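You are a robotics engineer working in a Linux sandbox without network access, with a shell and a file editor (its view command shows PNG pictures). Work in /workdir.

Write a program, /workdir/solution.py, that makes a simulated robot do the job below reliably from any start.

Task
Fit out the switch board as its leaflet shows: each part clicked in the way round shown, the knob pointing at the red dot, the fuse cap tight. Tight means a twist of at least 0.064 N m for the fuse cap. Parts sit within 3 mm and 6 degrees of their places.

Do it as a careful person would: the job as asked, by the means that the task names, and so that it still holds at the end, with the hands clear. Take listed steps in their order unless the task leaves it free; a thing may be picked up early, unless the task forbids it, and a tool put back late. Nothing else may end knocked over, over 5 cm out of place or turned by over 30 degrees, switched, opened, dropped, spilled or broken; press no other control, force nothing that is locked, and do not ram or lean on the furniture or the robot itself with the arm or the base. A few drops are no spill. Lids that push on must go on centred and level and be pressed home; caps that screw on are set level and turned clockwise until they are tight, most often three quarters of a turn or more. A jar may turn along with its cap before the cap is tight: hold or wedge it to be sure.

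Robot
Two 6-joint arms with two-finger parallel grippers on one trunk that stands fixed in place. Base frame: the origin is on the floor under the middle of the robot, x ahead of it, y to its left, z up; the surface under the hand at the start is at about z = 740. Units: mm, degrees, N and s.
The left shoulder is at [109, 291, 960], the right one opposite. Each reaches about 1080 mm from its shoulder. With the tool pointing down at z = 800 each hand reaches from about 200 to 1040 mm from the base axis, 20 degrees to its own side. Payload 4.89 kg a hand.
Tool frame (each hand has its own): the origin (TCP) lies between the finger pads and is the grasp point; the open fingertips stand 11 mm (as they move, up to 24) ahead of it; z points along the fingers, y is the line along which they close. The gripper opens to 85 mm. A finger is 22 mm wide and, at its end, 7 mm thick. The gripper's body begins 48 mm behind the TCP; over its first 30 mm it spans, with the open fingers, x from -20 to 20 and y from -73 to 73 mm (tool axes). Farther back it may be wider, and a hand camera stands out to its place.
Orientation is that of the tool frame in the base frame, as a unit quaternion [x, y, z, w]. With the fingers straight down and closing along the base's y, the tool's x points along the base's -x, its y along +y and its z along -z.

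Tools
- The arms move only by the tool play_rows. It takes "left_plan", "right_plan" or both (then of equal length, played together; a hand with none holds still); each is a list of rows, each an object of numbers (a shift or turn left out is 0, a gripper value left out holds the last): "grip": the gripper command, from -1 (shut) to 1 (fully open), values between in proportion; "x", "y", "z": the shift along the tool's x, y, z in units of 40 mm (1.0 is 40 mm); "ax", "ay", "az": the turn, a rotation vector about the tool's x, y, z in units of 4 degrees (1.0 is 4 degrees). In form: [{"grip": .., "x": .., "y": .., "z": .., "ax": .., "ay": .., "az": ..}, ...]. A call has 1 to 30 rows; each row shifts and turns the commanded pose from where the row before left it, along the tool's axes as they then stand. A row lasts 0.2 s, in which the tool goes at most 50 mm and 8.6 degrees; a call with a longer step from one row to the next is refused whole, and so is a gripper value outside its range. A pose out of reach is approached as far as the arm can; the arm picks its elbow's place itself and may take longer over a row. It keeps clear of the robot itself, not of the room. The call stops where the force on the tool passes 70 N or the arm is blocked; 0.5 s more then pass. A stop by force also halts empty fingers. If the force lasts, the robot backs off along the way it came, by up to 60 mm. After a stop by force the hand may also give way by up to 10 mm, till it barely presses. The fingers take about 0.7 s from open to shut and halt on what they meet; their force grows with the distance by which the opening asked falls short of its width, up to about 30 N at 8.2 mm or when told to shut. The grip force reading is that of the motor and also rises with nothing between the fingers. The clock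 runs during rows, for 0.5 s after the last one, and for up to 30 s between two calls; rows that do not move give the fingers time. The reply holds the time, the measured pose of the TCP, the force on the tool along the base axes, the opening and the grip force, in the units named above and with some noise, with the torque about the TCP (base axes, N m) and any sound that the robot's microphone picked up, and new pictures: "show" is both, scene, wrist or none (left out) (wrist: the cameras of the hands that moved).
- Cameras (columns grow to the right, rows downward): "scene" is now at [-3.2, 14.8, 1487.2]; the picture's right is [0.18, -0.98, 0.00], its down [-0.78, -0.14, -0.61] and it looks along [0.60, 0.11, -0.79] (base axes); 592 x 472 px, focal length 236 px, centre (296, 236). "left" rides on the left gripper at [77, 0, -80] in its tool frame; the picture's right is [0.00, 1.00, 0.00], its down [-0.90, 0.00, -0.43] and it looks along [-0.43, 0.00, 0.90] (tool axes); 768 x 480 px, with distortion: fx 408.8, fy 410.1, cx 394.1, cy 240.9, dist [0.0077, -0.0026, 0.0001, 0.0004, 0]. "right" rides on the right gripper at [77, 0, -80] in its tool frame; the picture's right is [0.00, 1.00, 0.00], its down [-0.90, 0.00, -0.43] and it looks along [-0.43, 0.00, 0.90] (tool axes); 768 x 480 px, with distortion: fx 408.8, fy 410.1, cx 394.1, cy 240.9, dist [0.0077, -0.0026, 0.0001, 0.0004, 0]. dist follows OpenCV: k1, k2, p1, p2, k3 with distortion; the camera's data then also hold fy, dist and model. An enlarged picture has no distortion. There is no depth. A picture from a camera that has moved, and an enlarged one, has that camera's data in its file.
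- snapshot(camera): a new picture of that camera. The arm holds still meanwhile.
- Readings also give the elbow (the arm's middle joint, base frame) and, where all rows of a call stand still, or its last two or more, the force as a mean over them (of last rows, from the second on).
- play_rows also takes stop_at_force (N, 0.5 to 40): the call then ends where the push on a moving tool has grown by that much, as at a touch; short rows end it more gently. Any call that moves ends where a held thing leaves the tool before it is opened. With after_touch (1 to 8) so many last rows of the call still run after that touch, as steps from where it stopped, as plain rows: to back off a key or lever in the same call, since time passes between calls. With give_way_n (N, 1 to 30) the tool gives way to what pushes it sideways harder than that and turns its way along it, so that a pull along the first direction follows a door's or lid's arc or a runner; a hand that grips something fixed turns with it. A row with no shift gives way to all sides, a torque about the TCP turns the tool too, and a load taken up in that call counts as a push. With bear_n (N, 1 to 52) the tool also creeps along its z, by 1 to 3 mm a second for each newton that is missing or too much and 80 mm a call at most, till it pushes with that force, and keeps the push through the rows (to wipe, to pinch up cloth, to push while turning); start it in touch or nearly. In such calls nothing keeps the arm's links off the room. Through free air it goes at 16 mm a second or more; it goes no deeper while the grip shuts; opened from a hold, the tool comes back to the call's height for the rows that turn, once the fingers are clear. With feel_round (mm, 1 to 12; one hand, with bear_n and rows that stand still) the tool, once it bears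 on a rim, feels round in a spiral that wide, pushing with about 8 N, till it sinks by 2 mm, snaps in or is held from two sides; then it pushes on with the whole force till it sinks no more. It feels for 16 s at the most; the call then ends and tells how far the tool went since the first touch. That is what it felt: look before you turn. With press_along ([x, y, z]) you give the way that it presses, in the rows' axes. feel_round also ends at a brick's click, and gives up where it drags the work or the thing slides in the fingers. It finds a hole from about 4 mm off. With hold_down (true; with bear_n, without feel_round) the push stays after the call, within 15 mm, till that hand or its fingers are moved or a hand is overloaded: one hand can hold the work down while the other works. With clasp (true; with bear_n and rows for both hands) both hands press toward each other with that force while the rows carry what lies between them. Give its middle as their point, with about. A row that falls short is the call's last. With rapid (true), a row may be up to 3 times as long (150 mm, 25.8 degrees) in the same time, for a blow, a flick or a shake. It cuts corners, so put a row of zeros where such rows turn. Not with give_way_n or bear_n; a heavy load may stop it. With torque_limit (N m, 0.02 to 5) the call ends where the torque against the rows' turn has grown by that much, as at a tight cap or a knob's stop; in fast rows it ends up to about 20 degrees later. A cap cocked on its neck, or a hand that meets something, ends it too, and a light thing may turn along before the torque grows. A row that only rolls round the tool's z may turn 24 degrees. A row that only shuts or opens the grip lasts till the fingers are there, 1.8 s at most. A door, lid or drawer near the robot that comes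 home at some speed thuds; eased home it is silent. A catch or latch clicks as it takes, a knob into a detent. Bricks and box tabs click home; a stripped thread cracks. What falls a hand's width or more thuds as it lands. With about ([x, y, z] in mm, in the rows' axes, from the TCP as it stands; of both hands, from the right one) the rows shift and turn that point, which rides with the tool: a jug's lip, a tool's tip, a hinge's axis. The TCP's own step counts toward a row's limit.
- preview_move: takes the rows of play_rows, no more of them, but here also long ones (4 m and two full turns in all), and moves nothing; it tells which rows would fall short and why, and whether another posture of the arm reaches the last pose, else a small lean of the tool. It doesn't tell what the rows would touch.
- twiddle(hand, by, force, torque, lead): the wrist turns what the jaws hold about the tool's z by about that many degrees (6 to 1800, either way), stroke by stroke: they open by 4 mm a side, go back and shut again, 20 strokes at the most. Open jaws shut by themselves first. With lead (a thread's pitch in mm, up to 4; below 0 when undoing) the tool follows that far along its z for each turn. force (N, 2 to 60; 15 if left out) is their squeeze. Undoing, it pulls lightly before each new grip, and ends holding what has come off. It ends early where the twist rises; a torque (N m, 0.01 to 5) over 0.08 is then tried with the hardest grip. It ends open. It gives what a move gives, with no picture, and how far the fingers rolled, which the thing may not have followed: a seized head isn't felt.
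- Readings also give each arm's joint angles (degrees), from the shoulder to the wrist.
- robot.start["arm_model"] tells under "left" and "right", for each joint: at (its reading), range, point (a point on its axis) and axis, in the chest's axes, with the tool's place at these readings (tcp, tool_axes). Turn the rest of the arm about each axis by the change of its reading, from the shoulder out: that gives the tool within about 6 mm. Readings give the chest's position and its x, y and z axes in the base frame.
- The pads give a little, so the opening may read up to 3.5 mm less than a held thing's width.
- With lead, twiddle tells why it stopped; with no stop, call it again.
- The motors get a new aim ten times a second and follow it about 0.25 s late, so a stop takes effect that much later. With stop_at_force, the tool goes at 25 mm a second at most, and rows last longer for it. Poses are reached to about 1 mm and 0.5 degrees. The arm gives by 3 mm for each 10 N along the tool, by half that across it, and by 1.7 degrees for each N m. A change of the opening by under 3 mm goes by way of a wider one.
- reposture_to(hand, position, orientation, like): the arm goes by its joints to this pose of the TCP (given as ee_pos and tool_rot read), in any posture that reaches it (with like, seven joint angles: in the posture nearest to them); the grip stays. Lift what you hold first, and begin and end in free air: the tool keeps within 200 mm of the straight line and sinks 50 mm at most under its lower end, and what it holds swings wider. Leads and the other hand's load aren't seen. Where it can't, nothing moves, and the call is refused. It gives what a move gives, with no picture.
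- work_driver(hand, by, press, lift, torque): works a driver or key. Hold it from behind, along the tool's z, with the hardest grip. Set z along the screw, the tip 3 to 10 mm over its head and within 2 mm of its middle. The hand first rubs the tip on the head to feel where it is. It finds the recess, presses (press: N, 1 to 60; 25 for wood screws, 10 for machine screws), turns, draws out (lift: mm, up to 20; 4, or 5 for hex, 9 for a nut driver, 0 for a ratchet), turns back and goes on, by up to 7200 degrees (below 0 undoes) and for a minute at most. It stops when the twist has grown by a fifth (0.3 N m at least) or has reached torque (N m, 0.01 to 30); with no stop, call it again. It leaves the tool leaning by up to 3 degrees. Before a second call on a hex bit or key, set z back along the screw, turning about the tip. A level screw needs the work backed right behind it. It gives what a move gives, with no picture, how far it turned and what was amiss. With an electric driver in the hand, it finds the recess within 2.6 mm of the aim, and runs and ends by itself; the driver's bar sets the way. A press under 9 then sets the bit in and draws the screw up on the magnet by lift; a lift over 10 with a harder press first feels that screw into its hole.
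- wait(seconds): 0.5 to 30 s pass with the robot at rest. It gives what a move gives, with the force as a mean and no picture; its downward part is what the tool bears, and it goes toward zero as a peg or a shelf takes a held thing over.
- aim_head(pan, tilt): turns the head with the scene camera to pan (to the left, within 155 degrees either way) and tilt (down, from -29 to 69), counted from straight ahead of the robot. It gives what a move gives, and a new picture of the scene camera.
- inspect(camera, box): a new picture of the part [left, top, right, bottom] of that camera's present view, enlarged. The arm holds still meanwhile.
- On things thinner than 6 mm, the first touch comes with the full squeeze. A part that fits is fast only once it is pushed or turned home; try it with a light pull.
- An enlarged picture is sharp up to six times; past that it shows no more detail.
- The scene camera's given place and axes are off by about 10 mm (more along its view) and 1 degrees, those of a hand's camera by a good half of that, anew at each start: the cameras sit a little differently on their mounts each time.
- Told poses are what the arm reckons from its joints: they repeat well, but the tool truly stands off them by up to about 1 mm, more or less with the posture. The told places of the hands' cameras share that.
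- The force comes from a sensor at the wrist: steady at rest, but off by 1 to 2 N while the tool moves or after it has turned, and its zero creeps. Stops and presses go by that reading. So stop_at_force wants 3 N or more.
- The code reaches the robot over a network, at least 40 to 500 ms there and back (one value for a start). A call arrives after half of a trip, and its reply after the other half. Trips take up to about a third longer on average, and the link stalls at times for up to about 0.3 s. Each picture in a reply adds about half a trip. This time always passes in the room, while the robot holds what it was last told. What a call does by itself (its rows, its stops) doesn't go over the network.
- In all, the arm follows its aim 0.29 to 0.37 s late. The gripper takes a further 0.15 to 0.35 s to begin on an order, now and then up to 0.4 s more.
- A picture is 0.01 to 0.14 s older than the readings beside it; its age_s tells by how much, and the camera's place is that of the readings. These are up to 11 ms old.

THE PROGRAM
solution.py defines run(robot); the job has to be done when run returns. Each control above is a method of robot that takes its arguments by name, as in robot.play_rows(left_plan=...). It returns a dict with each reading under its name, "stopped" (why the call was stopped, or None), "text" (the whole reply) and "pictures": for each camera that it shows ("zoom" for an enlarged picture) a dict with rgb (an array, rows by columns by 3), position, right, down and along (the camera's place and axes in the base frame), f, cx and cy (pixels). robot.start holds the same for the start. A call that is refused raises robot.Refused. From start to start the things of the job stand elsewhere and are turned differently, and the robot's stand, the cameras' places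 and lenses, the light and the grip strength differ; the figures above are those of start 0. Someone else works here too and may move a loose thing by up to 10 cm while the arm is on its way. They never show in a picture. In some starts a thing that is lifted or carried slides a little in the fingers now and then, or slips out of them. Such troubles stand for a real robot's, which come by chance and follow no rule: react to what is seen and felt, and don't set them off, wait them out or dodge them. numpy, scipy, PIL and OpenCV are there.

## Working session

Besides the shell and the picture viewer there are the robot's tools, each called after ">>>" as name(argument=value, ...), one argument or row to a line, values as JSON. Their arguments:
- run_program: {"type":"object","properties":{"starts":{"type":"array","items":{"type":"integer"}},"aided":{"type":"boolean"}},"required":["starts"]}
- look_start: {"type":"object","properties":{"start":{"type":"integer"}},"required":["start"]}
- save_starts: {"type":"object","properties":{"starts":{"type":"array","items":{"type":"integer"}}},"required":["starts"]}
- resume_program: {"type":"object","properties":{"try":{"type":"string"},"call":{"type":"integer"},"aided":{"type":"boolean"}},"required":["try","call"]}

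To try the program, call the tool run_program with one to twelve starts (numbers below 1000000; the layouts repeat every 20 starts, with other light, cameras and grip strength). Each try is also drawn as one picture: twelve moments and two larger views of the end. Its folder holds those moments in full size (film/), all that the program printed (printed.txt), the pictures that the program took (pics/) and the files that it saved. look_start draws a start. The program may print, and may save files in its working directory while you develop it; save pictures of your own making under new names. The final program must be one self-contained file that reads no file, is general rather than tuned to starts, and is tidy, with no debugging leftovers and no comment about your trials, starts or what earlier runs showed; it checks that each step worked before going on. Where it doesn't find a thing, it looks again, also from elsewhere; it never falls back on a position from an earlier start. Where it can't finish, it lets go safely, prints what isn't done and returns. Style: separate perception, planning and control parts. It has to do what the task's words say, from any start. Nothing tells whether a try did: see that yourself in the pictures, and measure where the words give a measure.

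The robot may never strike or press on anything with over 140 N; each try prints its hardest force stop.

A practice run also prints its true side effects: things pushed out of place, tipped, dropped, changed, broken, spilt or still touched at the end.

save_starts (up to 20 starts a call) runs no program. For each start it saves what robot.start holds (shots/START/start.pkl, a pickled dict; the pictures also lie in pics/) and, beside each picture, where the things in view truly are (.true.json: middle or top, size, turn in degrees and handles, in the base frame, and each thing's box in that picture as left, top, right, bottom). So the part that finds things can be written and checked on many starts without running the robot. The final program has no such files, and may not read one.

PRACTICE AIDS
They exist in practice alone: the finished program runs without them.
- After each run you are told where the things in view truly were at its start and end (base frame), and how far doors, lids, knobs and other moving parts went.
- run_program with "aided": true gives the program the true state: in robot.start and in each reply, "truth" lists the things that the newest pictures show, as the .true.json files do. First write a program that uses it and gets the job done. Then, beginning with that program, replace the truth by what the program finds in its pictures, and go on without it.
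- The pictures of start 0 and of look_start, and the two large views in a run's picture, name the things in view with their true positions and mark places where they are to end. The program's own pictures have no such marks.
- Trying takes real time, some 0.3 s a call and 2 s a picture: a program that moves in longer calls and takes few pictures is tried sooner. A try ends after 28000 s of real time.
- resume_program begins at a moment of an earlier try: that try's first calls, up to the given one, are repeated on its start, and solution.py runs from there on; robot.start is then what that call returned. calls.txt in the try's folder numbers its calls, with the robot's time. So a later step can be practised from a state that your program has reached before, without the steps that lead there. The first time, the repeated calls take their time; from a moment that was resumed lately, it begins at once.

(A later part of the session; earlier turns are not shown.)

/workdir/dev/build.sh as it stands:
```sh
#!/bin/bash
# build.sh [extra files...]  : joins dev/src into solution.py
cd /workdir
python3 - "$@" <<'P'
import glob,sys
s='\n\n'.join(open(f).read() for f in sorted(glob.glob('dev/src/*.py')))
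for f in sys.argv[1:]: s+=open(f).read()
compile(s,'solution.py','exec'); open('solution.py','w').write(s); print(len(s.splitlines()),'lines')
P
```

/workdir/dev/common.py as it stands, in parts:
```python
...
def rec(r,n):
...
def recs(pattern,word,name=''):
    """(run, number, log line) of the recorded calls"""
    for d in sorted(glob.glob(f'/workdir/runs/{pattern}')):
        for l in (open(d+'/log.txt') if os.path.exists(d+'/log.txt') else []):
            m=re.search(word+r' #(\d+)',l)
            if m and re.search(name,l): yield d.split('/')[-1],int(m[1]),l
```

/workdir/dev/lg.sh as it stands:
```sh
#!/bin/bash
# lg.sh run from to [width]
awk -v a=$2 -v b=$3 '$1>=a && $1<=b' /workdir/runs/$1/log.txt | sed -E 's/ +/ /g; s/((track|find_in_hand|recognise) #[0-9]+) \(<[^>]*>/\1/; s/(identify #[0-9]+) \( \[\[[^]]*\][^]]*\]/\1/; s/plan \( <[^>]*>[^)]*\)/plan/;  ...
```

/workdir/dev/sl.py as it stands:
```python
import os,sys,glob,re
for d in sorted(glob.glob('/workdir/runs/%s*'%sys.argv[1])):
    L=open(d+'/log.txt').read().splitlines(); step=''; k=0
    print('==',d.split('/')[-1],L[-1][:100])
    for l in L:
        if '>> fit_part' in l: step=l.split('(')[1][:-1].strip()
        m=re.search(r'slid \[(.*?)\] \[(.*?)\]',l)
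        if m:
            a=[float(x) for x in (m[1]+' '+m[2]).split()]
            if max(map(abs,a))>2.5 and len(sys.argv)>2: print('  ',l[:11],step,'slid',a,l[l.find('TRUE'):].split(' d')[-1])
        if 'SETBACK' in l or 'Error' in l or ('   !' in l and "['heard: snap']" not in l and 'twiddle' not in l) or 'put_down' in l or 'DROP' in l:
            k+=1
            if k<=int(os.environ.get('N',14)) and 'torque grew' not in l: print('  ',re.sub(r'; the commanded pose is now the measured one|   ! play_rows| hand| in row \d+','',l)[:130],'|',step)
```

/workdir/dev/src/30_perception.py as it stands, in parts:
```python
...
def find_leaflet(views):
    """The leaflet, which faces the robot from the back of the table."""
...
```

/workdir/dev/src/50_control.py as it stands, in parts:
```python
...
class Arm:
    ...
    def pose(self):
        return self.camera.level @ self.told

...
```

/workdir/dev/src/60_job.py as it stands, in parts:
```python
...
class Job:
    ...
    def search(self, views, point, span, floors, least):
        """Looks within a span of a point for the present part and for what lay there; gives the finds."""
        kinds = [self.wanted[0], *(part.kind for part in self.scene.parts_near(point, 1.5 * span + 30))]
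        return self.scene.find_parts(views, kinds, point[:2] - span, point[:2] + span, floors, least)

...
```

View /workdir/dev/m.png

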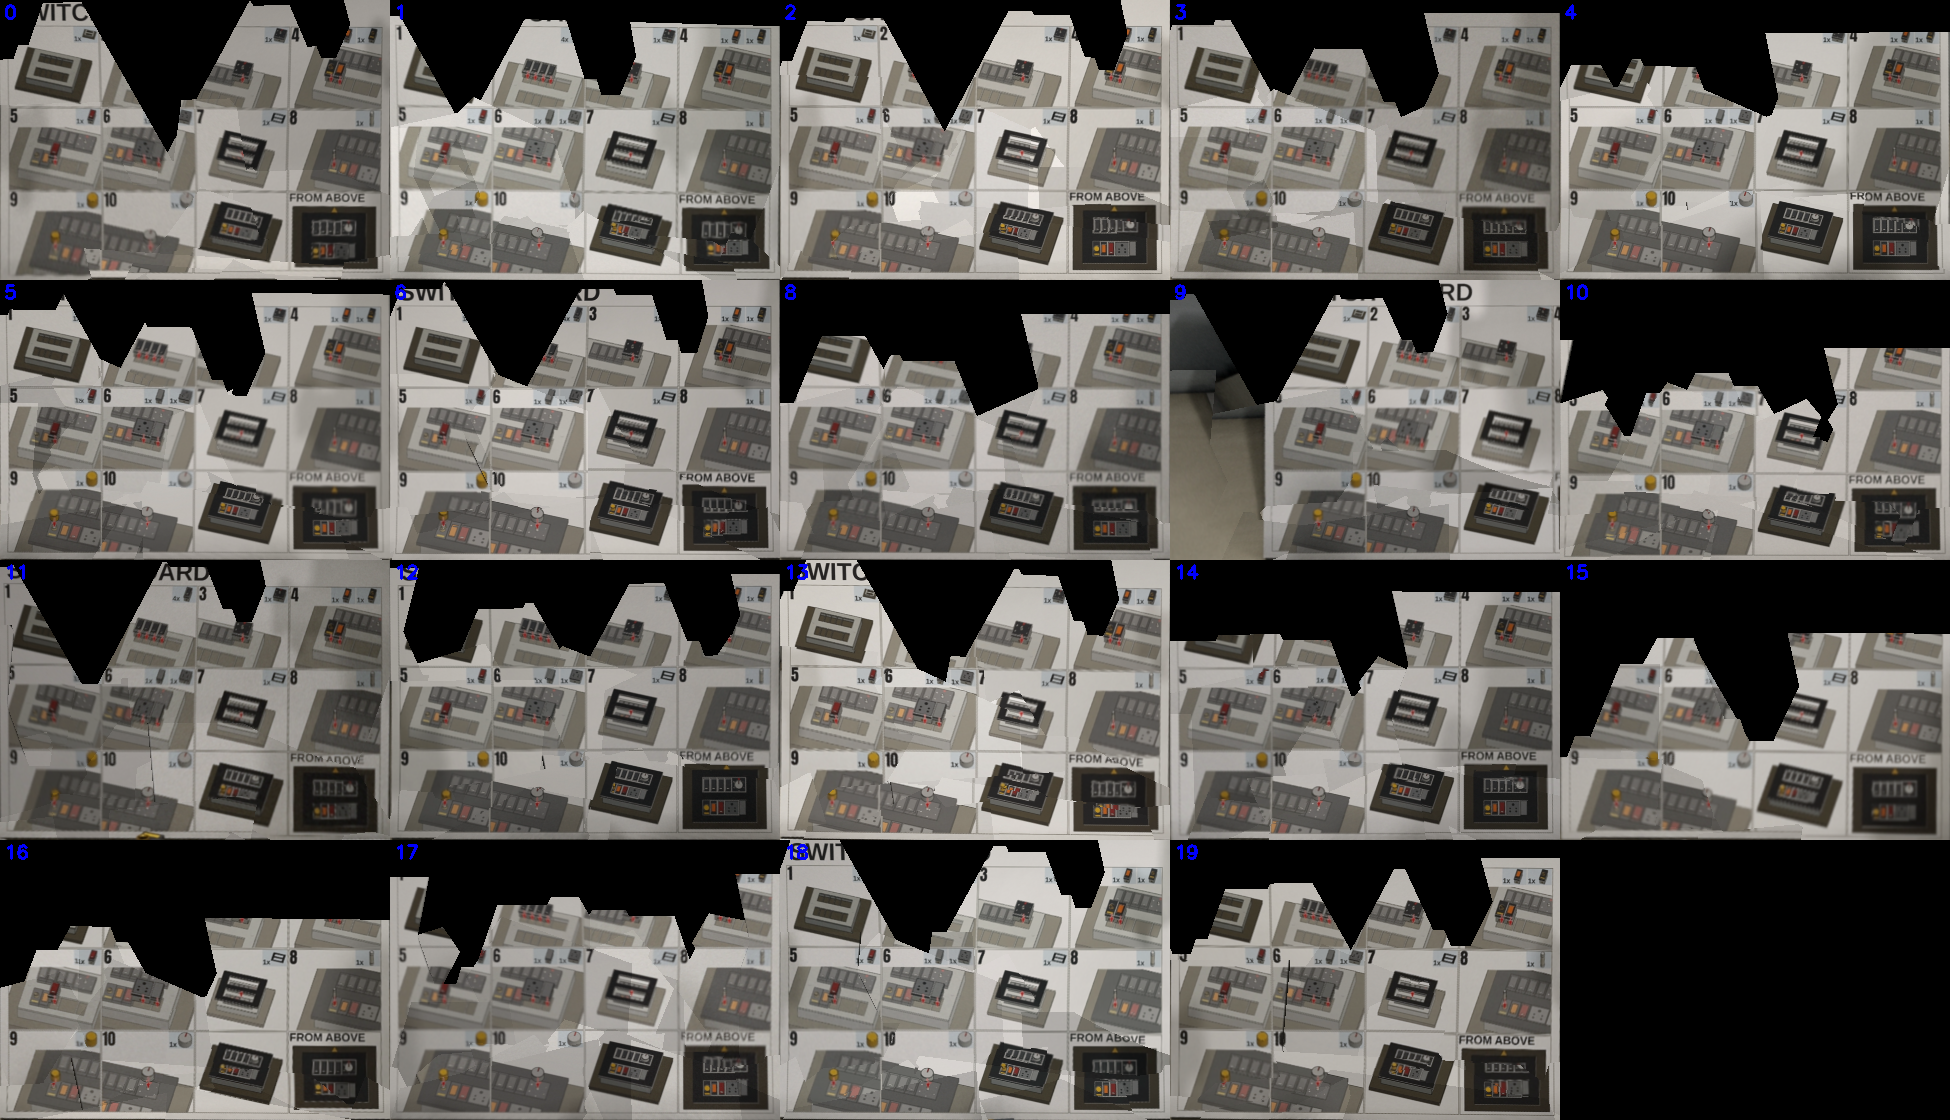

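```bash
cd /workdir && cat > dev/t44.py <<'E'
exec(open('/workdir/dev/common.py').read())
R={}
for r,n,l in recs('0[23]*','find_trays'):
    if r<'028': continue
    m=re.search(r'leaflet \[([^\]]*)\]',l); R.setdefault(int(r.split('start')[1])%20,[]).append(np.array(m[1].split(),float)[:2].round().astype(int).tolist())
for k in sorted(R): print(k,R[k])
sc,views=rec('028_start49',6)
for v in views: v.covers=[]
print(find_leaflet(views).pose[:3,3])
E
python3 dev/t44.py; dev/build.sh dev/debug.py
```

```text
0 [[895, 79], [895, 79]]
1 [[946, -26], [946, -25], [946, -25]]
2 [[896, 72], [895, 71]]
3 [[953, 12], [954, 12], [954, 12]]
4 [[990, -40]]
5 [[948, 7], [948, 6]]
6 [[904, 37], [904, 37]]
8 [[991, 10], [991, 10]]
9 [[898, 0]]
10 [[1047, 57], [1044, 57]]
11 [[885, -18]]
12 [[943, 92]]
13 [[896, 68]]
14 [[992, -15]]
15 [[1047, 11]]
16 [[1054, -12]]
17 [[992, 8], [991, 110]]
18 [[896, 48]]
19 [[947, 74]]
[ 894.22 -101.65  740.29]
2222 lines
```

>>> run_program(
  starts=[64,66,67,68,69,70,71,72,74,79],
  aided=true,
)

```text
start 64: the program ran to its end; ended at 647 s after 329 calls; force stops 0; side effects: none; picture: runs/033_start64/film.png
truly, at the start (base frame, mm): mounting panel middle [764.0, -45.0, 768.0], turned -85.0 degrees; white fuse middle [633.0, -325.0, 760.0], turned -90.0 degrees; light switch middle [604.0, 314.0, 762.0], turned -5.0 degrees; light switch middle [530.0, 220.0, 758.0], turned -82.0 degrees; light switch middle [724.0, 267.0, 762.0], turned -90.0 degrees; light switch middle [705.0, 159.0, 762.0], turned -108.0 degrees; fan regulator middle [526.0, 124.0, 760.0], turned 79.0 degrees; fuse holder middle [820.0, 150.0, 763.0], turned 112.0 degrees; indicator lamp middle [919.0, 215.0, 757.0], turned 51.0 degrees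; power switch middle [748.0, 222.0, 762.0], turned -78.0 degrees; socket module middle [591.0, 55.0, 756.0], turned -76.0 degrees; blank module middle [637.0, 202.0, 760.0], turned 74.0 degrees; fuse cap middle [544.0, -431.0, 749.0], turned -92.0 degrees; face plate middle [768.0, -325.0, 760.0], turned -90.0 degrees; regulator knob middle [539.0, -186.0, 747.0], turned -100.0 degrees; white parts tray middle [728.0, 240.0, 747.0], turned -90.0 degrees
truly, at the end (base frame, mm): mounting panel middle [764.0, -46.0, 768.0], turned -85.0 degrees; light switch middle [800.0, -54.0, 793.0], turned -85.0 degrees; light switch middle [799.0, -32.0, 793.0], turned -85.0 degrees; light switch middle [797.0, -9.0, 793.0], turned -85.0 degrees; light switch middle [795.0, 13.0, 793.0], turned -85.0 degrees; fan regulator middle [803.0, -88.0, 795.0], turned -85.0 degrees; fuse holder middle [725.0, 8.0, 794.0], turned -86.0 degrees; indicator lamp middle [727.0, -15.0, 792.0], turned 94.0 degrees; power switch middle [729.0, -37.0, 793.0], turned -85.0 degrees; socket module middle [731.0, -71.0, 791.0], turned -85.0 degrees; blank module middle [734.0, -104.0, 791.0], turned 94.0 degrees; fuse cap middle [725.0, 8.0, 816.0], turned 86.0 degrees; face plate middle [764.0, -46.0, 801.0], turned -85.0 degrees; regulator knob middle [803.0, -88.0, 815.0], turned -86.0 degrees; yellow cloth middle [668.0, -602.0, 759.0], its own corners [[765.0, -676.0, 741.0], [721.0, -581.0, 741.0], [555.0, -511.0, 741.0], [694.0, -598.0, 787.0]], 27% lying open; green duster middle [648.0, 504.0, 753.0], its own corners [[602.0, 444.0, 746.0], [615.0, 452.0, 753.0], [589.0, 469.0, 747.0], [645.0, 437.0, 753.0]], 29% lying open

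start 66: the program ran to its end; ended at 774 s after 378 calls; force stops 0; side effects: none; picture: runs/033_start66/film.png
truly, at the start (base frame, mm): mounting panel middle [640.0, 63.0, 768.0], turned -88.0 degrees; white fuse middle [530.0, -215.0, 760.0], turned -96.0 degrees; light switch middle [518.0, 424.0, 762.0], turned -177.0 degrees; light switch middle [540.0, 313.0, 762.0], turned -90.0 degrees; light switch middle [624.0, 367.0, 762.0], turned -90.0 degrees; light switch middle [624.0, 260.0, 762.0], turned -90.0 degrees; fan regulator middle [710.0, 385.0, 764.0], turned -90.0 degrees; fuse holder middle [635.0, 413.0, 763.0], turned -106.0 degrees; indicator lamp middle [432.0, 255.0, 757.0], turned -40.0 degrees; power switch middle [624.0, 313.0, 762.0], turned -90.0 degrees; socket module middle [710.0, 295.0, 760.0], turned -90.0 degrees; blank module middle [660.0, 519.0, 756.0], turned 50.0 degrees; fuse cap middle [494.0, -318.0, 753.0], turned 82.0 degrees; face plate middle [644.0, -197.0, 757.0], turned -98.0 degrees; regulator knob middle [515.0, -136.0, 751.0], turned 27.0 degrees; white parts tray middle [628.0, 340.0, 747.0], turned -90.0 degrees
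truly, at the end (base frame, mm): mounting panel middle [558.0, 77.0, 768.0], turned -83.0 degrees; light switch middle [592.0, 93.0, 793.0], turned -83.0 degrees; light switch middle [586.0, 137.0, 793.0], turned -83.0 degrees; light switch middle [589.0, 115.0, 793.0], turned -83.0 degrees; light switch middle [594.0, 70.0, 793.0], turned -83.0 degrees; fan regulator middle [598.0, 37.0, 795.0], turned -83.0 degrees; fuse holder middle [516.0, 129.0, 794.0], turned -83.0 degrees; indicator lamp middle [519.0, 107.0, 792.0], turned -84.0 degrees; power switch middle [522.0, 85.0, 793.0], turned -83.0 degrees; socket module middle [526.0, 51.0, 791.0], turned -84.0 degrees; blank module middle [530.0, 18.0, 791.0], turned 97.0 degrees; fuse cap middle [516.0, 129.0, 816.0], turned -96.0 degrees; face plate middle [558.0, 77.0, 801.0], turned -83.0 degrees; regulator knob middle [598.0, 37.0, 815.0], turned -83.0 degrees; green duster middle [548.0, 604.0, 753.0], its own corners [[502.0, 544.0, 746.0], [515.0, 552.0, 753.0], [489.0, 569.0, 747.0], [545.0, 537.0, 753.0]], 29% lying open; yellow cloth middle [568.0, -502.0, 759.0], its own corners [[665.0, -576.0, 741.0], [621.0, -481.0, 741.0], [455.0, -411.0, 741.0], [594.0, -498.0, 787.0]], 27% lying open

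start 67: the program ran to its end; ended at 686 s after 323 calls; force stops 0; side effects: none; picture: runs/033_start67/film.png
truly, at the start (base frame, mm): mounting panel middle [724.0, 70.0, 768.0], turned -92.0 degrees; white fuse middle [633.0, -225.0, 760.0], turned -90.0 degrees; light switch middle [695.0, 385.0, 762.0], turned 4.0 degrees; light switch middle [618.0, 327.0, 762.0], turned 102.0 degrees; light switch middle [805.0, 352.0, 762.0], turned 66.0 degrees; light switch middle [724.0, 260.0, 762.0], turned -90.0 degrees; fan regulator middle [532.0, 165.0, 760.0], turned 53.0 degrees; fuse holder middle [464.0, 311.0, 759.0], turned -15.0 degrees; indicator lamp middle [803.0, 534.0, 757.0], turned 34.0 degrees; power switch middle [711.0, 306.0, 762.0], turned 126.0 degrees; socket module middle [841.0, 264.0, 760.0], turned 90.0 degrees; blank module middle [780.0, 419.0, 760.0], turned -126.0 degrees; fuse cap middle [545.0, -318.0, 749.0], turned -56.0 degrees; face plate middle [802.0, -281.0, 760.0], turned -24.0 degrees; regulator knob middle [527.0, -115.0, 747.0], turned -42.0 degrees; white parts tray middle [728.0, 340.0, 747.0], turned -90.0 degrees
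truly, at the end (base frame, mm): mounting panel middle [724.0, 70.0, 768.0], turned -92.0 degrees; light switch middle [759.0, 58.0, 793.0], turned -92.0 degrees; light switch middle [760.0, 103.0, 793.0], turned -92.0 degrees; light switch middle [759.0, 80.0, 793.0], turned -92.0 degrees; light switch middle [760.0, 125.0, 793.0], turned -91.0 degrees; fan regulator middle [757.0, 24.0, 795.0], turned -92.0 degrees; indicator lamp middle [690.0, 105.0, 792.0], turned 88.0 degrees; power switch middle [689.0, 82.0, 793.0], turned -91.0 degrees; socket module middle [688.0, 48.0, 791.0], turned -92.0 degrees; blank module middle [688.0, 15.0, 791.0], turned -92.0 degrees; face plate middle [724.0, 70.0, 801.0], turned -91.0 degrees; regulator knob middle [757.0, 24.0, 815.0], turned -92.0 degrees; green duster middle [648.0, 604.0, 753.0], its own corners [[602.0, 544.0, 746.0], [615.0, 552.0, 753.0], [589.0, 569.0, 747.0], [645.0, 537.0, 753.0]], 29% lying open; yellow cloth middle [668.0, -502.0, 759.0], its own corners [[765.0, -576.0, 741.0], [721.0, -481.0, 741.0], [555.0, -411.0, 741.0], [694.0, -498.0, 787.0]], 27% lying open

start 68: the program ran to its end; ended at 725 s after 292 calls; force stops 0; side effects: none; picture: runs/033_start68/film.png
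truly, at the start (base frame, mm): mounting panel middle [732.0, 7.0, 768.0], turned -93.0 degrees; white fuse middle [633.0, -275.0, 760.0], turned -90.0 degrees; light switch middle [640.0, 370.0, 762.0], turned -90.0 degrees; light switch middle [638.0, 281.0, 762.0], turned 25.0 degrees; light switch middle [750.0, 316.0, 762.0], turned -5.0 degrees; light switch middle [783.0, 200.0, 762.0], turned 157.0 degrees; fan regulator middle [656.0, 443.0, 760.0], turned -138.0 degrees; fuse holder middle [995.0, 268.0, 759.0], turned 174.0 degrees; indicator lamp middle [475.0, 151.0, 757.0], turned -92.0 degrees; power switch middle [724.0, 263.0, 762.0], turned -90.0 degrees; socket module middle [525.0, 340.0, 756.0], turned 172.0 degrees; blank module middle [554.0, 166.0, 756.0], turned -33.0 degrees; fuse cap middle [534.0, -366.0, 749.0], turned 126.0 degrees; face plate middle [842.0, -334.0, 760.0], turned -150.0 degrees; regulator knob middle [492.0, -134.0, 747.0], turned 163.0 degrees; green duster middle [648.0, 554.0, 753.0], its own corners [[602.0, 494.0, 746.0], [615.0, 502.0, 753.0], [589.0, 519.0, 747.0], [645.0, 487.0, 753.0]], 29% lying open
truly, at the end (base frame, mm): mounting panel middle [732.0, 7.0, 768.0], turned -93.0 degrees; light switch middle [767.0, -6.0, 793.0], turned -93.0 degrees; light switch middle [770.0, 39.0, 793.0], turned -93.0 degrees; light switch middle [768.0, 16.0, 793.0], turned -93.0 degrees; light switch middle [771.0, 61.0, 793.0], turned -93.0 degrees; fan regulator middle [765.0, -40.0, 795.0], turned -93.0 degrees; fuse holder middle [1016.0, 265.0, 751.0], turned 177.0 degrees; indicator lamp middle [700.0, 42.0, 792.0], turned -93.0 degrees; power switch middle [724.0, 263.0, 762.0], turned -90.0 degrees;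 socket module middle [525.0, 340.0, 756.0], turned 172.0 degrees; blank module middle [554.0, 166.0, 756.0], turned -33.0 degrees; fuse cap middle [534.0, -366.0, 749.0], turned 126.0 degrees; face plate middle [842.0, -334.0, 760.0], turned -150.0 degrees; regulator knob middle [492.0, -134.0, 747.0], turned 163.0 degrees; green duster middle [648.0, 554.0, 753.0], its own corners [[602.0, 494.0, 746.0], [615.0, 502.0, 753.0], [589.0, 519.0, 747.0], [645.0, 487.0, 753.0]], 29% lying open; yellow cloth middle [668.0, -552.0, 759.0], its own corners [[765.0, -626.0, 741.0], [721.0, -531.0, 741.0], [555.0, -461.0, 741.0], [694.0, -548.0, 787.0]], 27% lying open
Stopped because no fuse holder is to be found. Not fitted: fuse holder, power switch, blank module, socket module, face plate, fuse, fuse cap, regulator knob.

start 69: the program ran to its end; ended at 646 s after 326 calls; force stops 0; side effects: none; picture: runs/033_start69/film.png
truly, at the start (base frame, mm): mounting panel middle [634.0, -88.0, 768.0], turned -89.0 degrees; white fuse middle [502.0, -397.0, 760.0], turned -97.0 degrees; light switch middle [362.0, 196.0, 758.0], turned 134.0 degrees; light switch middle [428.0, 139.0, 758.0], turned 29.0 degrees; light switch middle [624.0, 217.0, 762.0], turned -90.0 degrees; light switch middle [600.0, 120.0, 762.0], turned 103.0 degrees; fan regulator middle [710.0, 235.0, 764.0], turned -90.0 degrees; fuse holder middle [427.0, 0.0, 759.0], turned -104.0 degrees; indicator lamp middle [662.0, 149.0, 761.0], turned 12.0 degrees; power switch middle [590.0, 169.0, 762.0], turned 110.0 degrees; socket module middle [860.0, 282.0, 756.0], turned -4.0 degrees; blank module middle [679.0, 386.0, 756.0], turned 41.0 degrees; fuse cap middle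 [480.0, -492.0, 753.0], turned 173.0 degrees; face plate middle [636.0, -413.0, 760.0], turned -97.0 degrees; regulator knob middle [421.0, -207.0, 747.0], turned 6.0 degrees; white parts tray middle [628.0, 190.0, 747.0], turned -90.0 degrees
truly, at the end (base frame, mm): mounting panel middle [633.0, -88.0, 768.0], turned -89.0 degrees; light switch middle [669.0, -99.0, 793.0], turned -89.0 degrees; light switch middle [669.0, -76.0, 793.0], turned -89.0 degrees; light switch middle [668.0, -54.0, 793.0], turned -89.0 degrees; light switch middle [668.0, -31.0, 793.0], turned -89.0 degrees; fan regulator middle [669.0, -132.0, 795.0], turned -89.0 degrees; fuse holder middle [598.0, -32.0, 794.0], turned -89.0 degrees; indicator lamp middle [598.0, -54.0, 792.0], turned 91.0 degrees; power switch middle [599.0, -77.0, 793.0], turned -89.0 degrees; socket module middle [599.0, -111.0, 791.0], turned -89.0 degrees; blank module middle [599.0, -144.0, 791.0], turned 91.0 degrees; fuse cap middle [598.0, -32.0, 816.0], turned 10.0 degrees; face plate middle [633.0, -88.0, 801.0], turned -89.0 degrees; regulator knob middle [669.0, -132.0, 815.0], turned -89.0 degrees; yellow cloth middle [569.0, -651.0, 759.0], its own corners [[665.0, -725.0, 741.0], [621.0, -631.0, 741.0], [455.0, -561.0, 741.0], [594.0, -647.0, 787.0]], 27% lying open; green duster middle [548.0, 454.0, 753.0], its own corners [[502.0, 394.0, 746.0], [515.0, 402.0, 753.0], [489.0, 419.0, 747.0], [545.0, 387.0, 753.0]], 29% lying open

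start 70: the program ran to its end; ended at 676 s after 321 calls; force stops 0; side effects: none; picture: runs/033_start70/film.png
truly, at the start (base frame, mm): mounting panel middle [778.0, 73.0, 768.0], turned -91.0 degrees; white fuse middle [685.0, -228.0, 760.0], turned -90.0 degrees; light switch middle [677.0, 421.0, 762.0], turned -168.0 degrees; light switch middle [687.0, 345.0, 762.0], turned 10.0 degrees; light switch middle [774.0, 367.0, 762.0], turned -90.0 degrees; light switch middle [774.0, 260.0, 762.0], turned -90.0 degrees; fan regulator middle [954.0, 387.0, 760.0], turned -117.0 degrees; fuse holder middle [711.0, 280.0, 763.0], turned -41.0 degrees; indicator lamp middle [514.0, 236.0, 757.0], turned -12.0 degrees; power switch middle [774.0, 313.0, 762.0], turned -90.0 degrees; socket module middle [862.0, 405.0, 760.0], turned 81.0 degrees; blank module middle [800.0, 434.0, 760.0], turned 75.0 degrees; fuse cap middle [506.0, -253.0, 749.0], turned 127.0 degrees; face plate middle [820.0, -228.0, 760.0], turned -90.0 degrees; regulator knob middle [536.0, -79.0, 747.0], turned 153.0 degrees; white parts tray middle [778.0, 340.0, 747.0], turned -90.0 degrees
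truly, at the end (base frame, mm): mounting panel middle [778.0, 73.0, 768.0], turned -91.0 degrees; light switch middle [813.0, 61.0, 793.0], turned -91.0 degrees; light switch middle [814.0, 106.0, 793.0], turned -91.0 degrees; light switch middle [813.0, 83.0, 793.0], turned -90.0 degrees; light switch middle [814.0, 128.0, 793.0], turned -91.0 degrees; fan regulator middle [812.0, 27.0, 795.0], turned -91.0 degrees; fuse holder middle [743.0, 129.0, 794.0], turned -91.0 degrees; indicator lamp middle [743.0, 107.0, 792.0], turned -91.0 degrees; power switch middle [743.0, 84.0, 793.0], turned -91.0 degrees; socket module middle [743.0, 50.0, 791.0], turned -90.0 degrees; blank module middle [743.0, 17.0, 791.0], turned 89.0 degrees; fuse cap middle [743.0, 129.0, 816.0], turned -61.0 degrees; face plate middle [778.0, 73.0, 801.0], turned -90.0 degrees; regulator knob middle [812.0, 27.0, 815.0], turned -91.0 degrees; green duster middle [698.0, 604.0, 753.0], its own corners [[652.0, 544.0, 746.0], [665.0, 552.0, 753.0], [639.0, 569.0, 747.0], [695.0, 537.0, 753.0]], 29% lying open; yellow cloth middle [718.0, -502.0, 759.0], its own corners [[815.0, -576.0, 741.0], [771.0, -481.0, 741.0], [605.0, -411.0, 741.0], [744.0, -498.0, 787.0]], 27% lying open

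start 71: the program ran to its end; ended at 754 s after 344 calls; force stops 0; side effects: none; picture: runs/033_start71/film.png
truly, at the start (base frame, mm): mounting panel middle [531.0, 18.0, 768.0], turned -172.0 degrees; white fuse middle [533.0, -275.0, 760.0], turned -90.0 degrees; light switch middle [533.0, 442.0, 751.0], turned 86.0 degrees; light switch middle [460.0, 329.0, 758.0], turned -175.0 degrees; light switch middle [591.0, 319.0, 762.0], turned -172.0 degrees; light switch middle [604.0, 198.0, 762.0], turned -96.0 degrees; fan regulator middle [645.0, 444.0, 760.0], turned 11.0 degrees; fuse holder middle [723.0, 28.0, 759.0], turned 69.0 degrees; indicator lamp middle [647.0, 344.0, 761.0], turned -132.0 degrees; power switch middle [624.0, 263.0, 762.0], turned -90.0 degrees; socket module middle [873.0, 317.0, 756.0], turned -65.0 degrees; blank module middle [676.0, 237.0, 760.0], turned -172.0 degrees; fuse cap middle [514.0, -425.0, 749.0], turned 14.0 degrees; face plate middle [643.0, -288.0, 760.0], turned -89.0 degrees; regulator knob middle [512.0, -233.0, 751.0], turned 121.0 degrees; white parts tray middle [628.0, 290.0, 747.0], turned -90.0 degrees
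truly, at the end (base frame, mm): mounting panel middle [530.0, 18.0, 768.0], turned -172.0 degrees; light switch middle [524.0, -18.0, 793.0], turned -172.0 degrees; light switch middle [546.0, -15.0, 793.0], turned -172.0 degrees; light switch middle [569.0, -12.0, 793.0], turned -172.0 degrees; light switch middle [591.0, -9.0, 793.0], turned -172.0 degrees; fan regulator middle [491.0, -23.0, 795.0], turned -172.0 degrees; fuse holder middle [581.0, 61.0, 794.0], turned -172.0 degrees; indicator lamp middle [559.0, 57.0, 792.0], turned -172.0 degrees; power switch middle [536.0, 55.0, 793.0], turned -172.0 degrees; socket module middle [503.0, 50.0, 791.0], turned -172.0 degrees; blank module middle [470.0, 45.0, 791.0], turned -172.0 degrees; fuse cap middle [581.0, 61.0, 816.0], turned -114.0 degrees; face plate middle [530.0, 18.0, 801.0], turned -172.0 degrees; regulator knob middle [491.0, -23.0, 815.0], turned -173.0 degrees; green duster middle [548.0, 554.0, 753.0], its own corners [[502.0, 494.0, 746.0], [515.0, 502.0, 753.0], [489.0, 519.0, 747.0], [545.0, 487.0, 753.0]], 29% lying open; yellow cloth middle [568.0, -552.0, 759.0], its own corners [[665.0, -626.0, 741.0], [621.0, -531.0, 741.0], [455.0, -461.0, 741.0], [594.0, -548.0, 787.0]], 27% lying open

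start 72: the program ran to its end; ended at 826 s after 389 calls; force stops 0; side effects: none; picture: runs/033_start72/film.png
truly, at the start (base frame, mm): mounting panel middle [714.0, 56.0, 768.0], turned -94.0 degrees; white fuse middle [583.0, -225.0, 760.0], turned -90.0 degrees; light switch middle [625.0, 491.0, 758.0], turned 86.0 degrees; light switch middle [563.0, 325.0, 762.0], turned 35.0 degrees; light switch middle [674.0, 367.0, 762.0], turned -90.0 degrees; light switch middle [674.0, 260.0, 762.0], turned -90.0 degrees; fan regulator middle [757.0, 485.0, 760.0], turned -12.0 degrees; fuse holder middle [558.0, 94.0, 759.0], turned -143.0 degrees; indicator lamp middle [693.0, 421.0, 761.0], turned -151.0 degrees; power switch middle [674.0, 313.0, 762.0], turned -90.0 degrees; socket module middle [787.0, 318.0, 760.0], turned 8.0 degrees; blank module middle [435.0, 226.0, 756.0], turned 155.0 degrees; fuse cap middle [446.0, -317.0, 749.0], turned -23.0 degrees; face plate middle [788.0, -274.0, 760.0], turned 91.0 degrees; regulator knob middle [587.0, -186.0, 751.0], turned 56.0 degrees; white parts tray middle [678.0, -225.0, 749.0], turned -90.0 degrees
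truly, at the end (base frame, mm): mounting panel middle [714.0, 55.0, 768.0], turned -94.0 degrees; light switch middle [748.0, 42.0, 793.0], turned -94.0 degrees; light switch middle [752.0, 87.0, 793.0], turned -94.0 degrees; light switch middle [750.0, 64.0, 793.0], turned -94.0 degrees; light switch middle [753.0, 109.0, 793.0], turned -94.0 degrees; fan regulator middle [746.0, 8.0, 795.0], turned -94.0 degrees; fuse holder middle [683.0, 114.0, 794.0], turned -94.0 degrees; indicator lamp middle [682.0, 91.0, 792.0], turned -94.0 degrees; power switch middle [680.0, 69.0, 793.0], turned -94.0 degrees; socket module middle [677.0, 35.0, 791.0], turned -94.0 degrees; blank module middle [676.0, 2.0, 791.0], turned 86.0 degrees; face plate middle [714.0, 55.0, 801.0], turned 87.0 degrees; regulator knob middle [746.0, 8.0, 815.0], turned -93.0 degrees; green duster middle [598.0, 604.0, 753.0], its own corners [[552.0, 544.0, 746.0], [565.0, 552.0, 753.0], [539.0, 569.0, 747.0], [595.0, 537.0, 753.0]], 29% lying open; yellow cloth middle [618.0, -502.0, 759.0], its own corners [[715.0, -576.0, 741.0], [671.0, -481.0, 741.0], [505.0, -411.0, 741.0], [644.0, -498.0, 787.0]], 27% lying open

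start 74: the program ran to its end; ended at 870 s after 390 calls; force stops 0; side effects: none; picture: runs/033_start74/film.png
truly, at the start (base frame, mm): mounting panel middle [736.0, -74.0, 768.0], turned -1.0 degrees; white fuse middle [633.0, -325.0, 760.0], turned -90.0 degrees; light switch middle [625.0, 311.0, 762.0], turned 52.0 degrees; light switch middle [537.0, 211.0, 758.0], turned -61.0 degrees; light switch middle [724.0, 267.0, 762.0], turned -90.0 degrees; light switch middle [724.0, 160.0, 762.0], turned -90.0 degrees; fan regulator middle [441.0, 291.0, 760.0], turned 118.0 degrees; fuse holder middle [565.0, -74.0, 759.0], turned 176.0 degrees; indicator lamp middle [724.0, 81.0, 751.0], turned 107.0 degrees; power switch middle [713.0, 211.0, 762.0], turned 172.0 degrees; socket module middle [520.0, 98.0, 756.0], turned -94.0 degrees; blank module middle [761.0, 392.0, 756.0], turned 57.0 degrees; fuse cap middle [595.0, -474.0, 749.0], turned -6.0 degrees; face plate middle [795.0, -386.0, 760.0], turned -77.0 degrees; regulator knob middle [502.0, -237.0, 747.0], turned -29.0 degrees; white parts tray middle [728.0, 240.0, 747.0], turned -90.0 degrees
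truly, at the end (base frame, mm): mounting panel middle [736.0, -74.0, 768.0], turned -1.0 degrees; light switch middle [747.0, -39.0, 793.0], turned 0.0 degrees; light switch middle [725.0, -39.0, 793.0], turned 0.0 degrees; light switch middle [702.0, -39.0, 793.0], turned 0.0 degrees; light switch middle [680.0, -38.0, 793.0], turned -1.0 degrees; fan regulator middle [781.0, -39.0, 795.0], turned -1.0 degrees; fuse holder middle [679.0, -108.0, 794.0], turned -1.0 degrees; indicator lamp middle [701.0, -109.0, 792.0], turned -1.0 degrees; power switch middle [724.0, -109.0, 793.0], turned 0.0 degrees; socket module middle [758.0, -109.0, 791.0], turned 0.0 degrees; blank module middle [791.0, -109.0, 791.0], turned -1.0 degrees; fuse cap middle [679.0, -108.0, 816.0], turned 179.0 degrees; face plate middle [736.0, -74.0, 801.0], turned -1.0 degrees; regulator knob middle [781.0, -39.0, 815.0], turned -2.0 degrees; yellow cloth middle [668.0, -602.0, 759.0], its own corners [[765.0, -676.0, 741.0], [721.0, -581.0, 741.0], [555.0, -511.0, 741.0], [694.0, -598.0, 787.0]], 27% lying open; green duster middle [648.0, 504.0, 753.0], its own corners [[602.0, 444.0, 746.0], [615.0, 452.0, 753.0], [589.0, 469.0, 747.0], [645.0, 437.0, 753.0]], 29% lying open

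start 79: the program ran to its end; ended at 797 s after 347 calls; force stops 0; side effects: none; picture: runs/033_start79/film.png
truly, at the start (base frame, mm): mounting panel middle [666.0, 50.0, 768.0], turned -92.0 degrees; white fuse middle [583.0, -225.0, 760.0], turned -90.0 degrees; light switch middle [446.0, 327.0, 758.0], turned 6.0 degrees; light switch middle [493.0, 308.0, 751.0], turned 43.0 degrees; light switch middle [674.0, 367.0, 762.0], turned -90.0 degrees; light switch middle [702.0, 247.0, 762.0], turned -163.0 degrees; fan regulator middle [784.0, 526.0, 760.0], turned 10.0 degrees; fuse holder middle [812.0, 147.0, 759.0], turned -174.0 degrees; indicator lamp middle [423.0, 455.0, 757.0], turned 113.0 degrees; power switch middle [648.0, 320.0, 762.0], turned 44.0 degrees; socket module middle [456.0, 186.0, 756.0], turned -110.0 degrees; blank module middle [850.0, 353.0, 756.0], turned -179.0 degrees; fuse cap middle [556.0, -296.0, 753.0], turned -65.0 degrees; face plate middle [718.0, -225.0, 760.0], turned -90.0 degrees; regulator knob middle [580.0, -125.0, 751.0], turned 98.0 degrees; white parts tray middle [678.0, 340.0, 747.0], turned -90.0 degrees
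truly, at the end (base frame, mm): mounting panel middle [666.0, 50.0, 768.0], turned -92.0 degrees; light switch middle [702.0, 60.0, 793.0], turned -92.0 degrees; light switch middle [701.0, 37.0, 793.0], turned -92.0 degrees; light switch middle [703.0, 82.0, 793.0], turned -92.0 degrees; light switch middle [703.0, 105.0, 793.0], turned -92.0 degrees; fan regulator middle [699.0, 4.0, 795.0], turned -92.0 degrees; fuse holder middle [633.0, 107.0, 794.0], turned -92.0 degrees; indicator lamp middle [633.0, 85.0, 792.0], turned 88.0 degrees; power switch middle [632.0, 62.0, 793.0], turned -92.0 degrees; socket module middle [630.0, 29.0, 791.0], turned -91.0 degrees; blank module middle [630.0, -5.0, 791.0], turned 88.0 degrees; face plate middle [666.0, 50.0, 801.0], turned -92.0 degrees; regulator knob middle [699.0, 4.0, 815.0], turned -92.0 degrees; green duster middle [598.0, 604.0, 753.0], its own corners [[552.0, 544.0, 746.0], [565.0, 552.0, 753.0], [539.0, 569.0, 747.0], [595.0, 537.0, 753.0]], 29% lying open; yellow cloth middle [618.0, -502.0, 759.0], its own corners [[715.0, -576.0, 741.0], [671.0, -481.0, 741.0], [505.0, -411.0, 741.0], [644.0, -498.0, 787.0]], 27% lying open
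```

```bash
cd /workdir && N=14 python3 dev/sl.py 033; n=$(grep -m1 "fit_part ( fuse holder" runs/033_start68/log.txt | awk '{print $1}'); dev/lg.sh 033_start68 $n $((n+45)) 230; echo; n=$(grep -m1 "fit_part ( fuse holder" runs/029_start48/log.txt | awk '{print $1}'); dev/lg.sh 029_start48 $n $((n+25)) 200
```

```text
== 033_start64  329  646.5 END 14 13 1 cpu 82
    318  628.5  ['heard: pop'] | regulator knob
== 033_start66  378  773.6 END 14 12 0 cpu 122
     61  138.5 SETBACK the mounting panel is not where it was seen | light switch
     61  138.5 >> put_down ( L [[443.1  49.  779.5] y-89.9 t0.4]) | light switch
    155  354.0 >> put_down ( L [[329.2  57.5 773.5] y60.0 t60.0]) | light switch
== 033_start67  323  686.3 END 14 12 0 cpu 66
== 033_start68  292  724.5 END 6 6 0 cpu 232
    167  349.5 SETBACK the fuse holder slipped from the grip [996.  265.7 759.6] | fuse holder
    175  361.4 SETBACK the fingers cannot get at the indicator lamp [1013.9  264.8  750.7] | fuse holder
    179  374.8 SETBACK the fingers cannot get at the indicator lamp [1013.8  264.6  750.7] | fuse holder
    212  465.2 SETBACK no fuse holder is to be found | fuse holder
    239  534.7 SETBACK no fuse holder is to be found | fuse holder
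    265  615.3 SETBACK no fuse holder is to be found | fuse holder
    291  695.8 SETBACK no fuse holder is to be found | fuse holder
== 033_start69  326  646.0 END 14 12 0 cpu 64
== 033_start70  321  675.5 END 14 12 0 cpu 62
== 033_start71  344  753.5 END 14 12 0 cpu 79
    118  270.6 >> put_down ( L [[385.2 299.3 779.7] y90.0 t45.0]) | light switch
== 033_start72  389  826.0 END 14 13 1 cpu 116
     54  140.1 SETBACK the light switch is not where it was seen [673.9 259.7 762. ] | light switch
    343  739.7 SETBACK the knob does not point at the red dot | regulator knob
    358  764.6 SETBACK the knob does not point at the red dot | regulator knob
    370  791.0  ['heard: pop'] | regulator knob
== 033_start74  390  870.4 END 14 12 0 cpu 112
    155  339.6 >> put_down ( L [[471.2 -34.1 766.1] y90.0 t2.0]) | indicator lamp
    171  386.1 >> put_down ( L [[417.6 -93.6 779.7] y-120.0 t45.0]) | indicator lamp
    287  627.8  ['stopped (right): the held thing left the tool'] | face plate
    287  627.8 SETBACK the face plate slipped from the grip [ 794.1 -385.2  781.5] | face plate
== 033_start79  347  796.8 END 14 12 0 cpu 80
    118  277.1 >> put_down ( L [[431.5  92.9 779.7] y60.0 t45.0]) | light switch
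160 press ( L indicator lamp) -> 0.08 
160 >> fit_part ( fuse holder)
160 plan -> (T(fuse holder s1 w22.0 o34.0 [[992.4 272.3 783.1] y-92.6 t19.1] [[696.4 65.3 835.9] y-2.8 t15.0]) True) 
163 recognise #26 v41) -> <fuse holder [994.3 267.5 740. ] y-185.8 t0.0 s0.80> TRUE fuse holder d[-0.7 -0.5 -0. ] y174.0 t0 chkTrue 
163 plan -> (T(fuse holder s1 w22.0 o34.0 [[991.7 272.1 783.1] y-92.6 t19.1] [[696.4 65.3 835.9] y-2.8 t15.0]) True) 
165 feel (L [[991.7 272.1 783.1] y-92.6 t19.1] 5) -> False at [ 0.2 0.1 -0.8] [-0.2 -0.2 -0.2] F[0.0, -0.2, -0.3] 
166 grasp (L <fuse holder [ 6.6 -0. 42.3] y90.0 t165.0 s1.00> 22.00) -> None 23.5 
167 SETBACK the fuse holder slipped from the grip [996. 265.7 759.6]
167 >> recover ( )
175 find_parts #27 -> (<indicator lamp [997. 265.5 749.6] y-2.6 t86.4 s0.68>) TRUE {('fuse holder', (1016.0, 265.0, 751.0), 177.0, 86)} cpu6.4
175 >> fit_part ( fuse holder)
175 >> inspect ( <indicator lamp [997. 265.5 749.6] y-2.6 t86.4 s0.68> 0.42)
175 SETBACK the fingers cannot get at the indicator lamp [1013.9 264.8 750.7]
175 >> recover ( )
179 find_parts #28 -> (<indicator lamp [996.8 265.3 749.6] y-2.5 t86.4 s0.72>) TRUE {('fuse holder', (1016.0, 265.0, 751.0), 177.0, 86)} cpu6.4
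179 >> fit_part ( fuse holder)
179 >> inspect ( <indicator lamp [996.8 265.3 749.6] y-2.5 t86.4 s0.72> 0.42)
179 SETBACK the fingers cannot get at the indicator lamp [1013.8 264.6 750.7]
179 >> recover ( )
183 find_parts #29 -> (<indicator lamp [996.7 265.4 749.6] y-2.4 t86.4 s0.70>) TRUE {('fuse holder', (1016.0, 265.0, 751.0), 177.0, 86)} cpu5.8
183 >> fit_part ( fuse holder)
205 find_parts #30 -> (<socket module [525.1 339. 740. ] y-188.2 t0.0 s1.05> <regulator knob [ 492.4 -134.2 740. ] y-197.2 t0.0 s0.94> <power switch [724.2 262.3 744. ] y-90.3 t0.0 s0.84> <indicator lamp [997.3 265.3 749.6] y-2.4 
205 >> inspect ( <blank module [ 839.8 -361.2 744. ] y-239.8 t0.0 s0.38> 0.30)

161 press ( L indicator lamp) -> 0.10 
161 >> fit_part ( fuse holder)
161 plan -> (T(fuse holder s1 w22.0 o34.0 [[992.6 272.6 783.1] y-92.6 t19.1] [[696.6 65. 835.8] y-2.8 t15.0]) True) 
164 recognise #26 v41) -> <fuse holder [995. 267.8 740. ] y-185.8 t0.0 s0.85> TRUE fuse holder d[-0. -0.2 0. ] y174.0 t0 chkTrue 
164 plan -> (T(fuse holder s1 w22.0 o34.0 [[992.3 272.4 783.1] y-92.7 t19.1] [[696.6 65. 835.8] y-2.8 t15.0]) True) 
166 feel (L [[992.3 272.4 783.1] y-92.7 t19.1] 5) -> False at [-0.4 0.2 0.2] [-0.1 -0.3 -0.3] F[0.1, 0.1, 0.4] 
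167 grasp (L <fuse holder [ 6.9 -0. 43.4] y90.0 t165.0 s1.00> 22.00) -> None 23.5 
171 find_in_hand #27 v43) -> <fuse holder [ 6.9 0.1 43.1] y89.2 t164.9 s0.57> slid [-0.1 0.1 -0.3] [-0.2 0.1 -0.7] TRUE fuse holder d[ 1.5 2.1 -0.5] y-93.0 t12 
171 track #28 (v42 v43)) -> <P [733.5 6.8 739.9] y-92.8 t0.0 s0.85> TRUE P d[ 1.5 -0.2 9.9] y-93.0 t0 
171 confirm_board (<P [733.2 6.9 739.9] y-92.8 t0.0 s1.00> (v42 v43)) -> <P [733.5 6.8 739.9] y-92.8 t0.0 s0.85> 
171 aim ( L fuse holder) -> [[696.6 64.8 818.4] y-3.5 t15.1] 
174 feel (L [[696.6 64.8 815.4] y-3.5 t15.1] 6 2.50) -> True at [ 1.1 0.2 32.9] [ 0.1 -0.5 -0.3] F[0.1, 0.1, 1.0] 
175 feel (L [[697.7 65. 815.4] y-3.8 t15.6] 10 2.50) -> True at [ 0.1 0.3 32.5] [-0. 0.2 0.2] F[0.1, 1.7, 0.5] 
175 lower ( L fuse holder [[696.6 64.8 818.4] y-3.5 t15.1]) -> 29.5 
178 find_in_hand #29 v45) -> <fuse holder [ 7.3 -0.3 42.8] y89.2 t164.3 s0.61> slid [ 0.2 -0.2 -0.2] [ 0.6 0.5 -0.2] TRUE fuse holder d[ 1.1 1.7 -0.2] y-93.0 t10 
178 track #30 (v44 v45)) -> <P [733.1 6.9 739.9] y-92.8 t0.0 s0.87> TRUE P d[ 1.1 -0.1 9.9] y-93.0 t0 
178 confirm_board (<P [733.5 6.8 739.9] y-92.8 t0.0 s0.85> (v44 v45)) -> <P [733.1 6.9 739.9] y-92.8 t0.0 s0.87> 
178 aim ( L fuse holder) -> [[696.3 64.8 818.2] y-3.6 t15.7] 
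181 feel (L [[695.8 65.2 815.2] y-3.6 t15.7] 6 2.50) -> True at [ 0.9 1.4 30.2] [ 0.5 -0.2 -0.1] F[0.1, 3.0, 0.6] 
182 feel (L [[696.7 66.6 815.2] y-3.7 t15.9] 10 2.50) -> True at [-0.2 0.1 30. ] [-0. -0.2 -0. ] F[0.7, 3.6, 1.0] 
182 lower ( L fuse holder [[695.8 65.2 818.2] y-3.6 t15.7]) -> 27.0 
185 find_in_hand #31 v47) -> <fuse holder [ 6.8 -0.6 42.2] y89.0 t165.1 s0.65> slid [-0.2 -0.1 -0.7] [ 0.7 -0.8 -0.3] TRUE fuse holder d[1.3 1.4 0.2] y-93.0 t9 
185 track #32 (v46 v47)) -> <P [733.2 6.9 740. ] y-92.8 t0.0 s0.88> TRUE P d[ 1.1 -0.1 10. ] y-93.0 t0 
185 confirm_board (<P [733.1 6.9 739.9] y-92.8 t0.0 s0.87> (v46 v47)) -> <P [733.2 6.9 740. ] y-92.8 t0.0 s0.88> 
185 aim ( L fuse holder) -> [[696.7 64.5 817.5] y-3.8 t14.9] 
```

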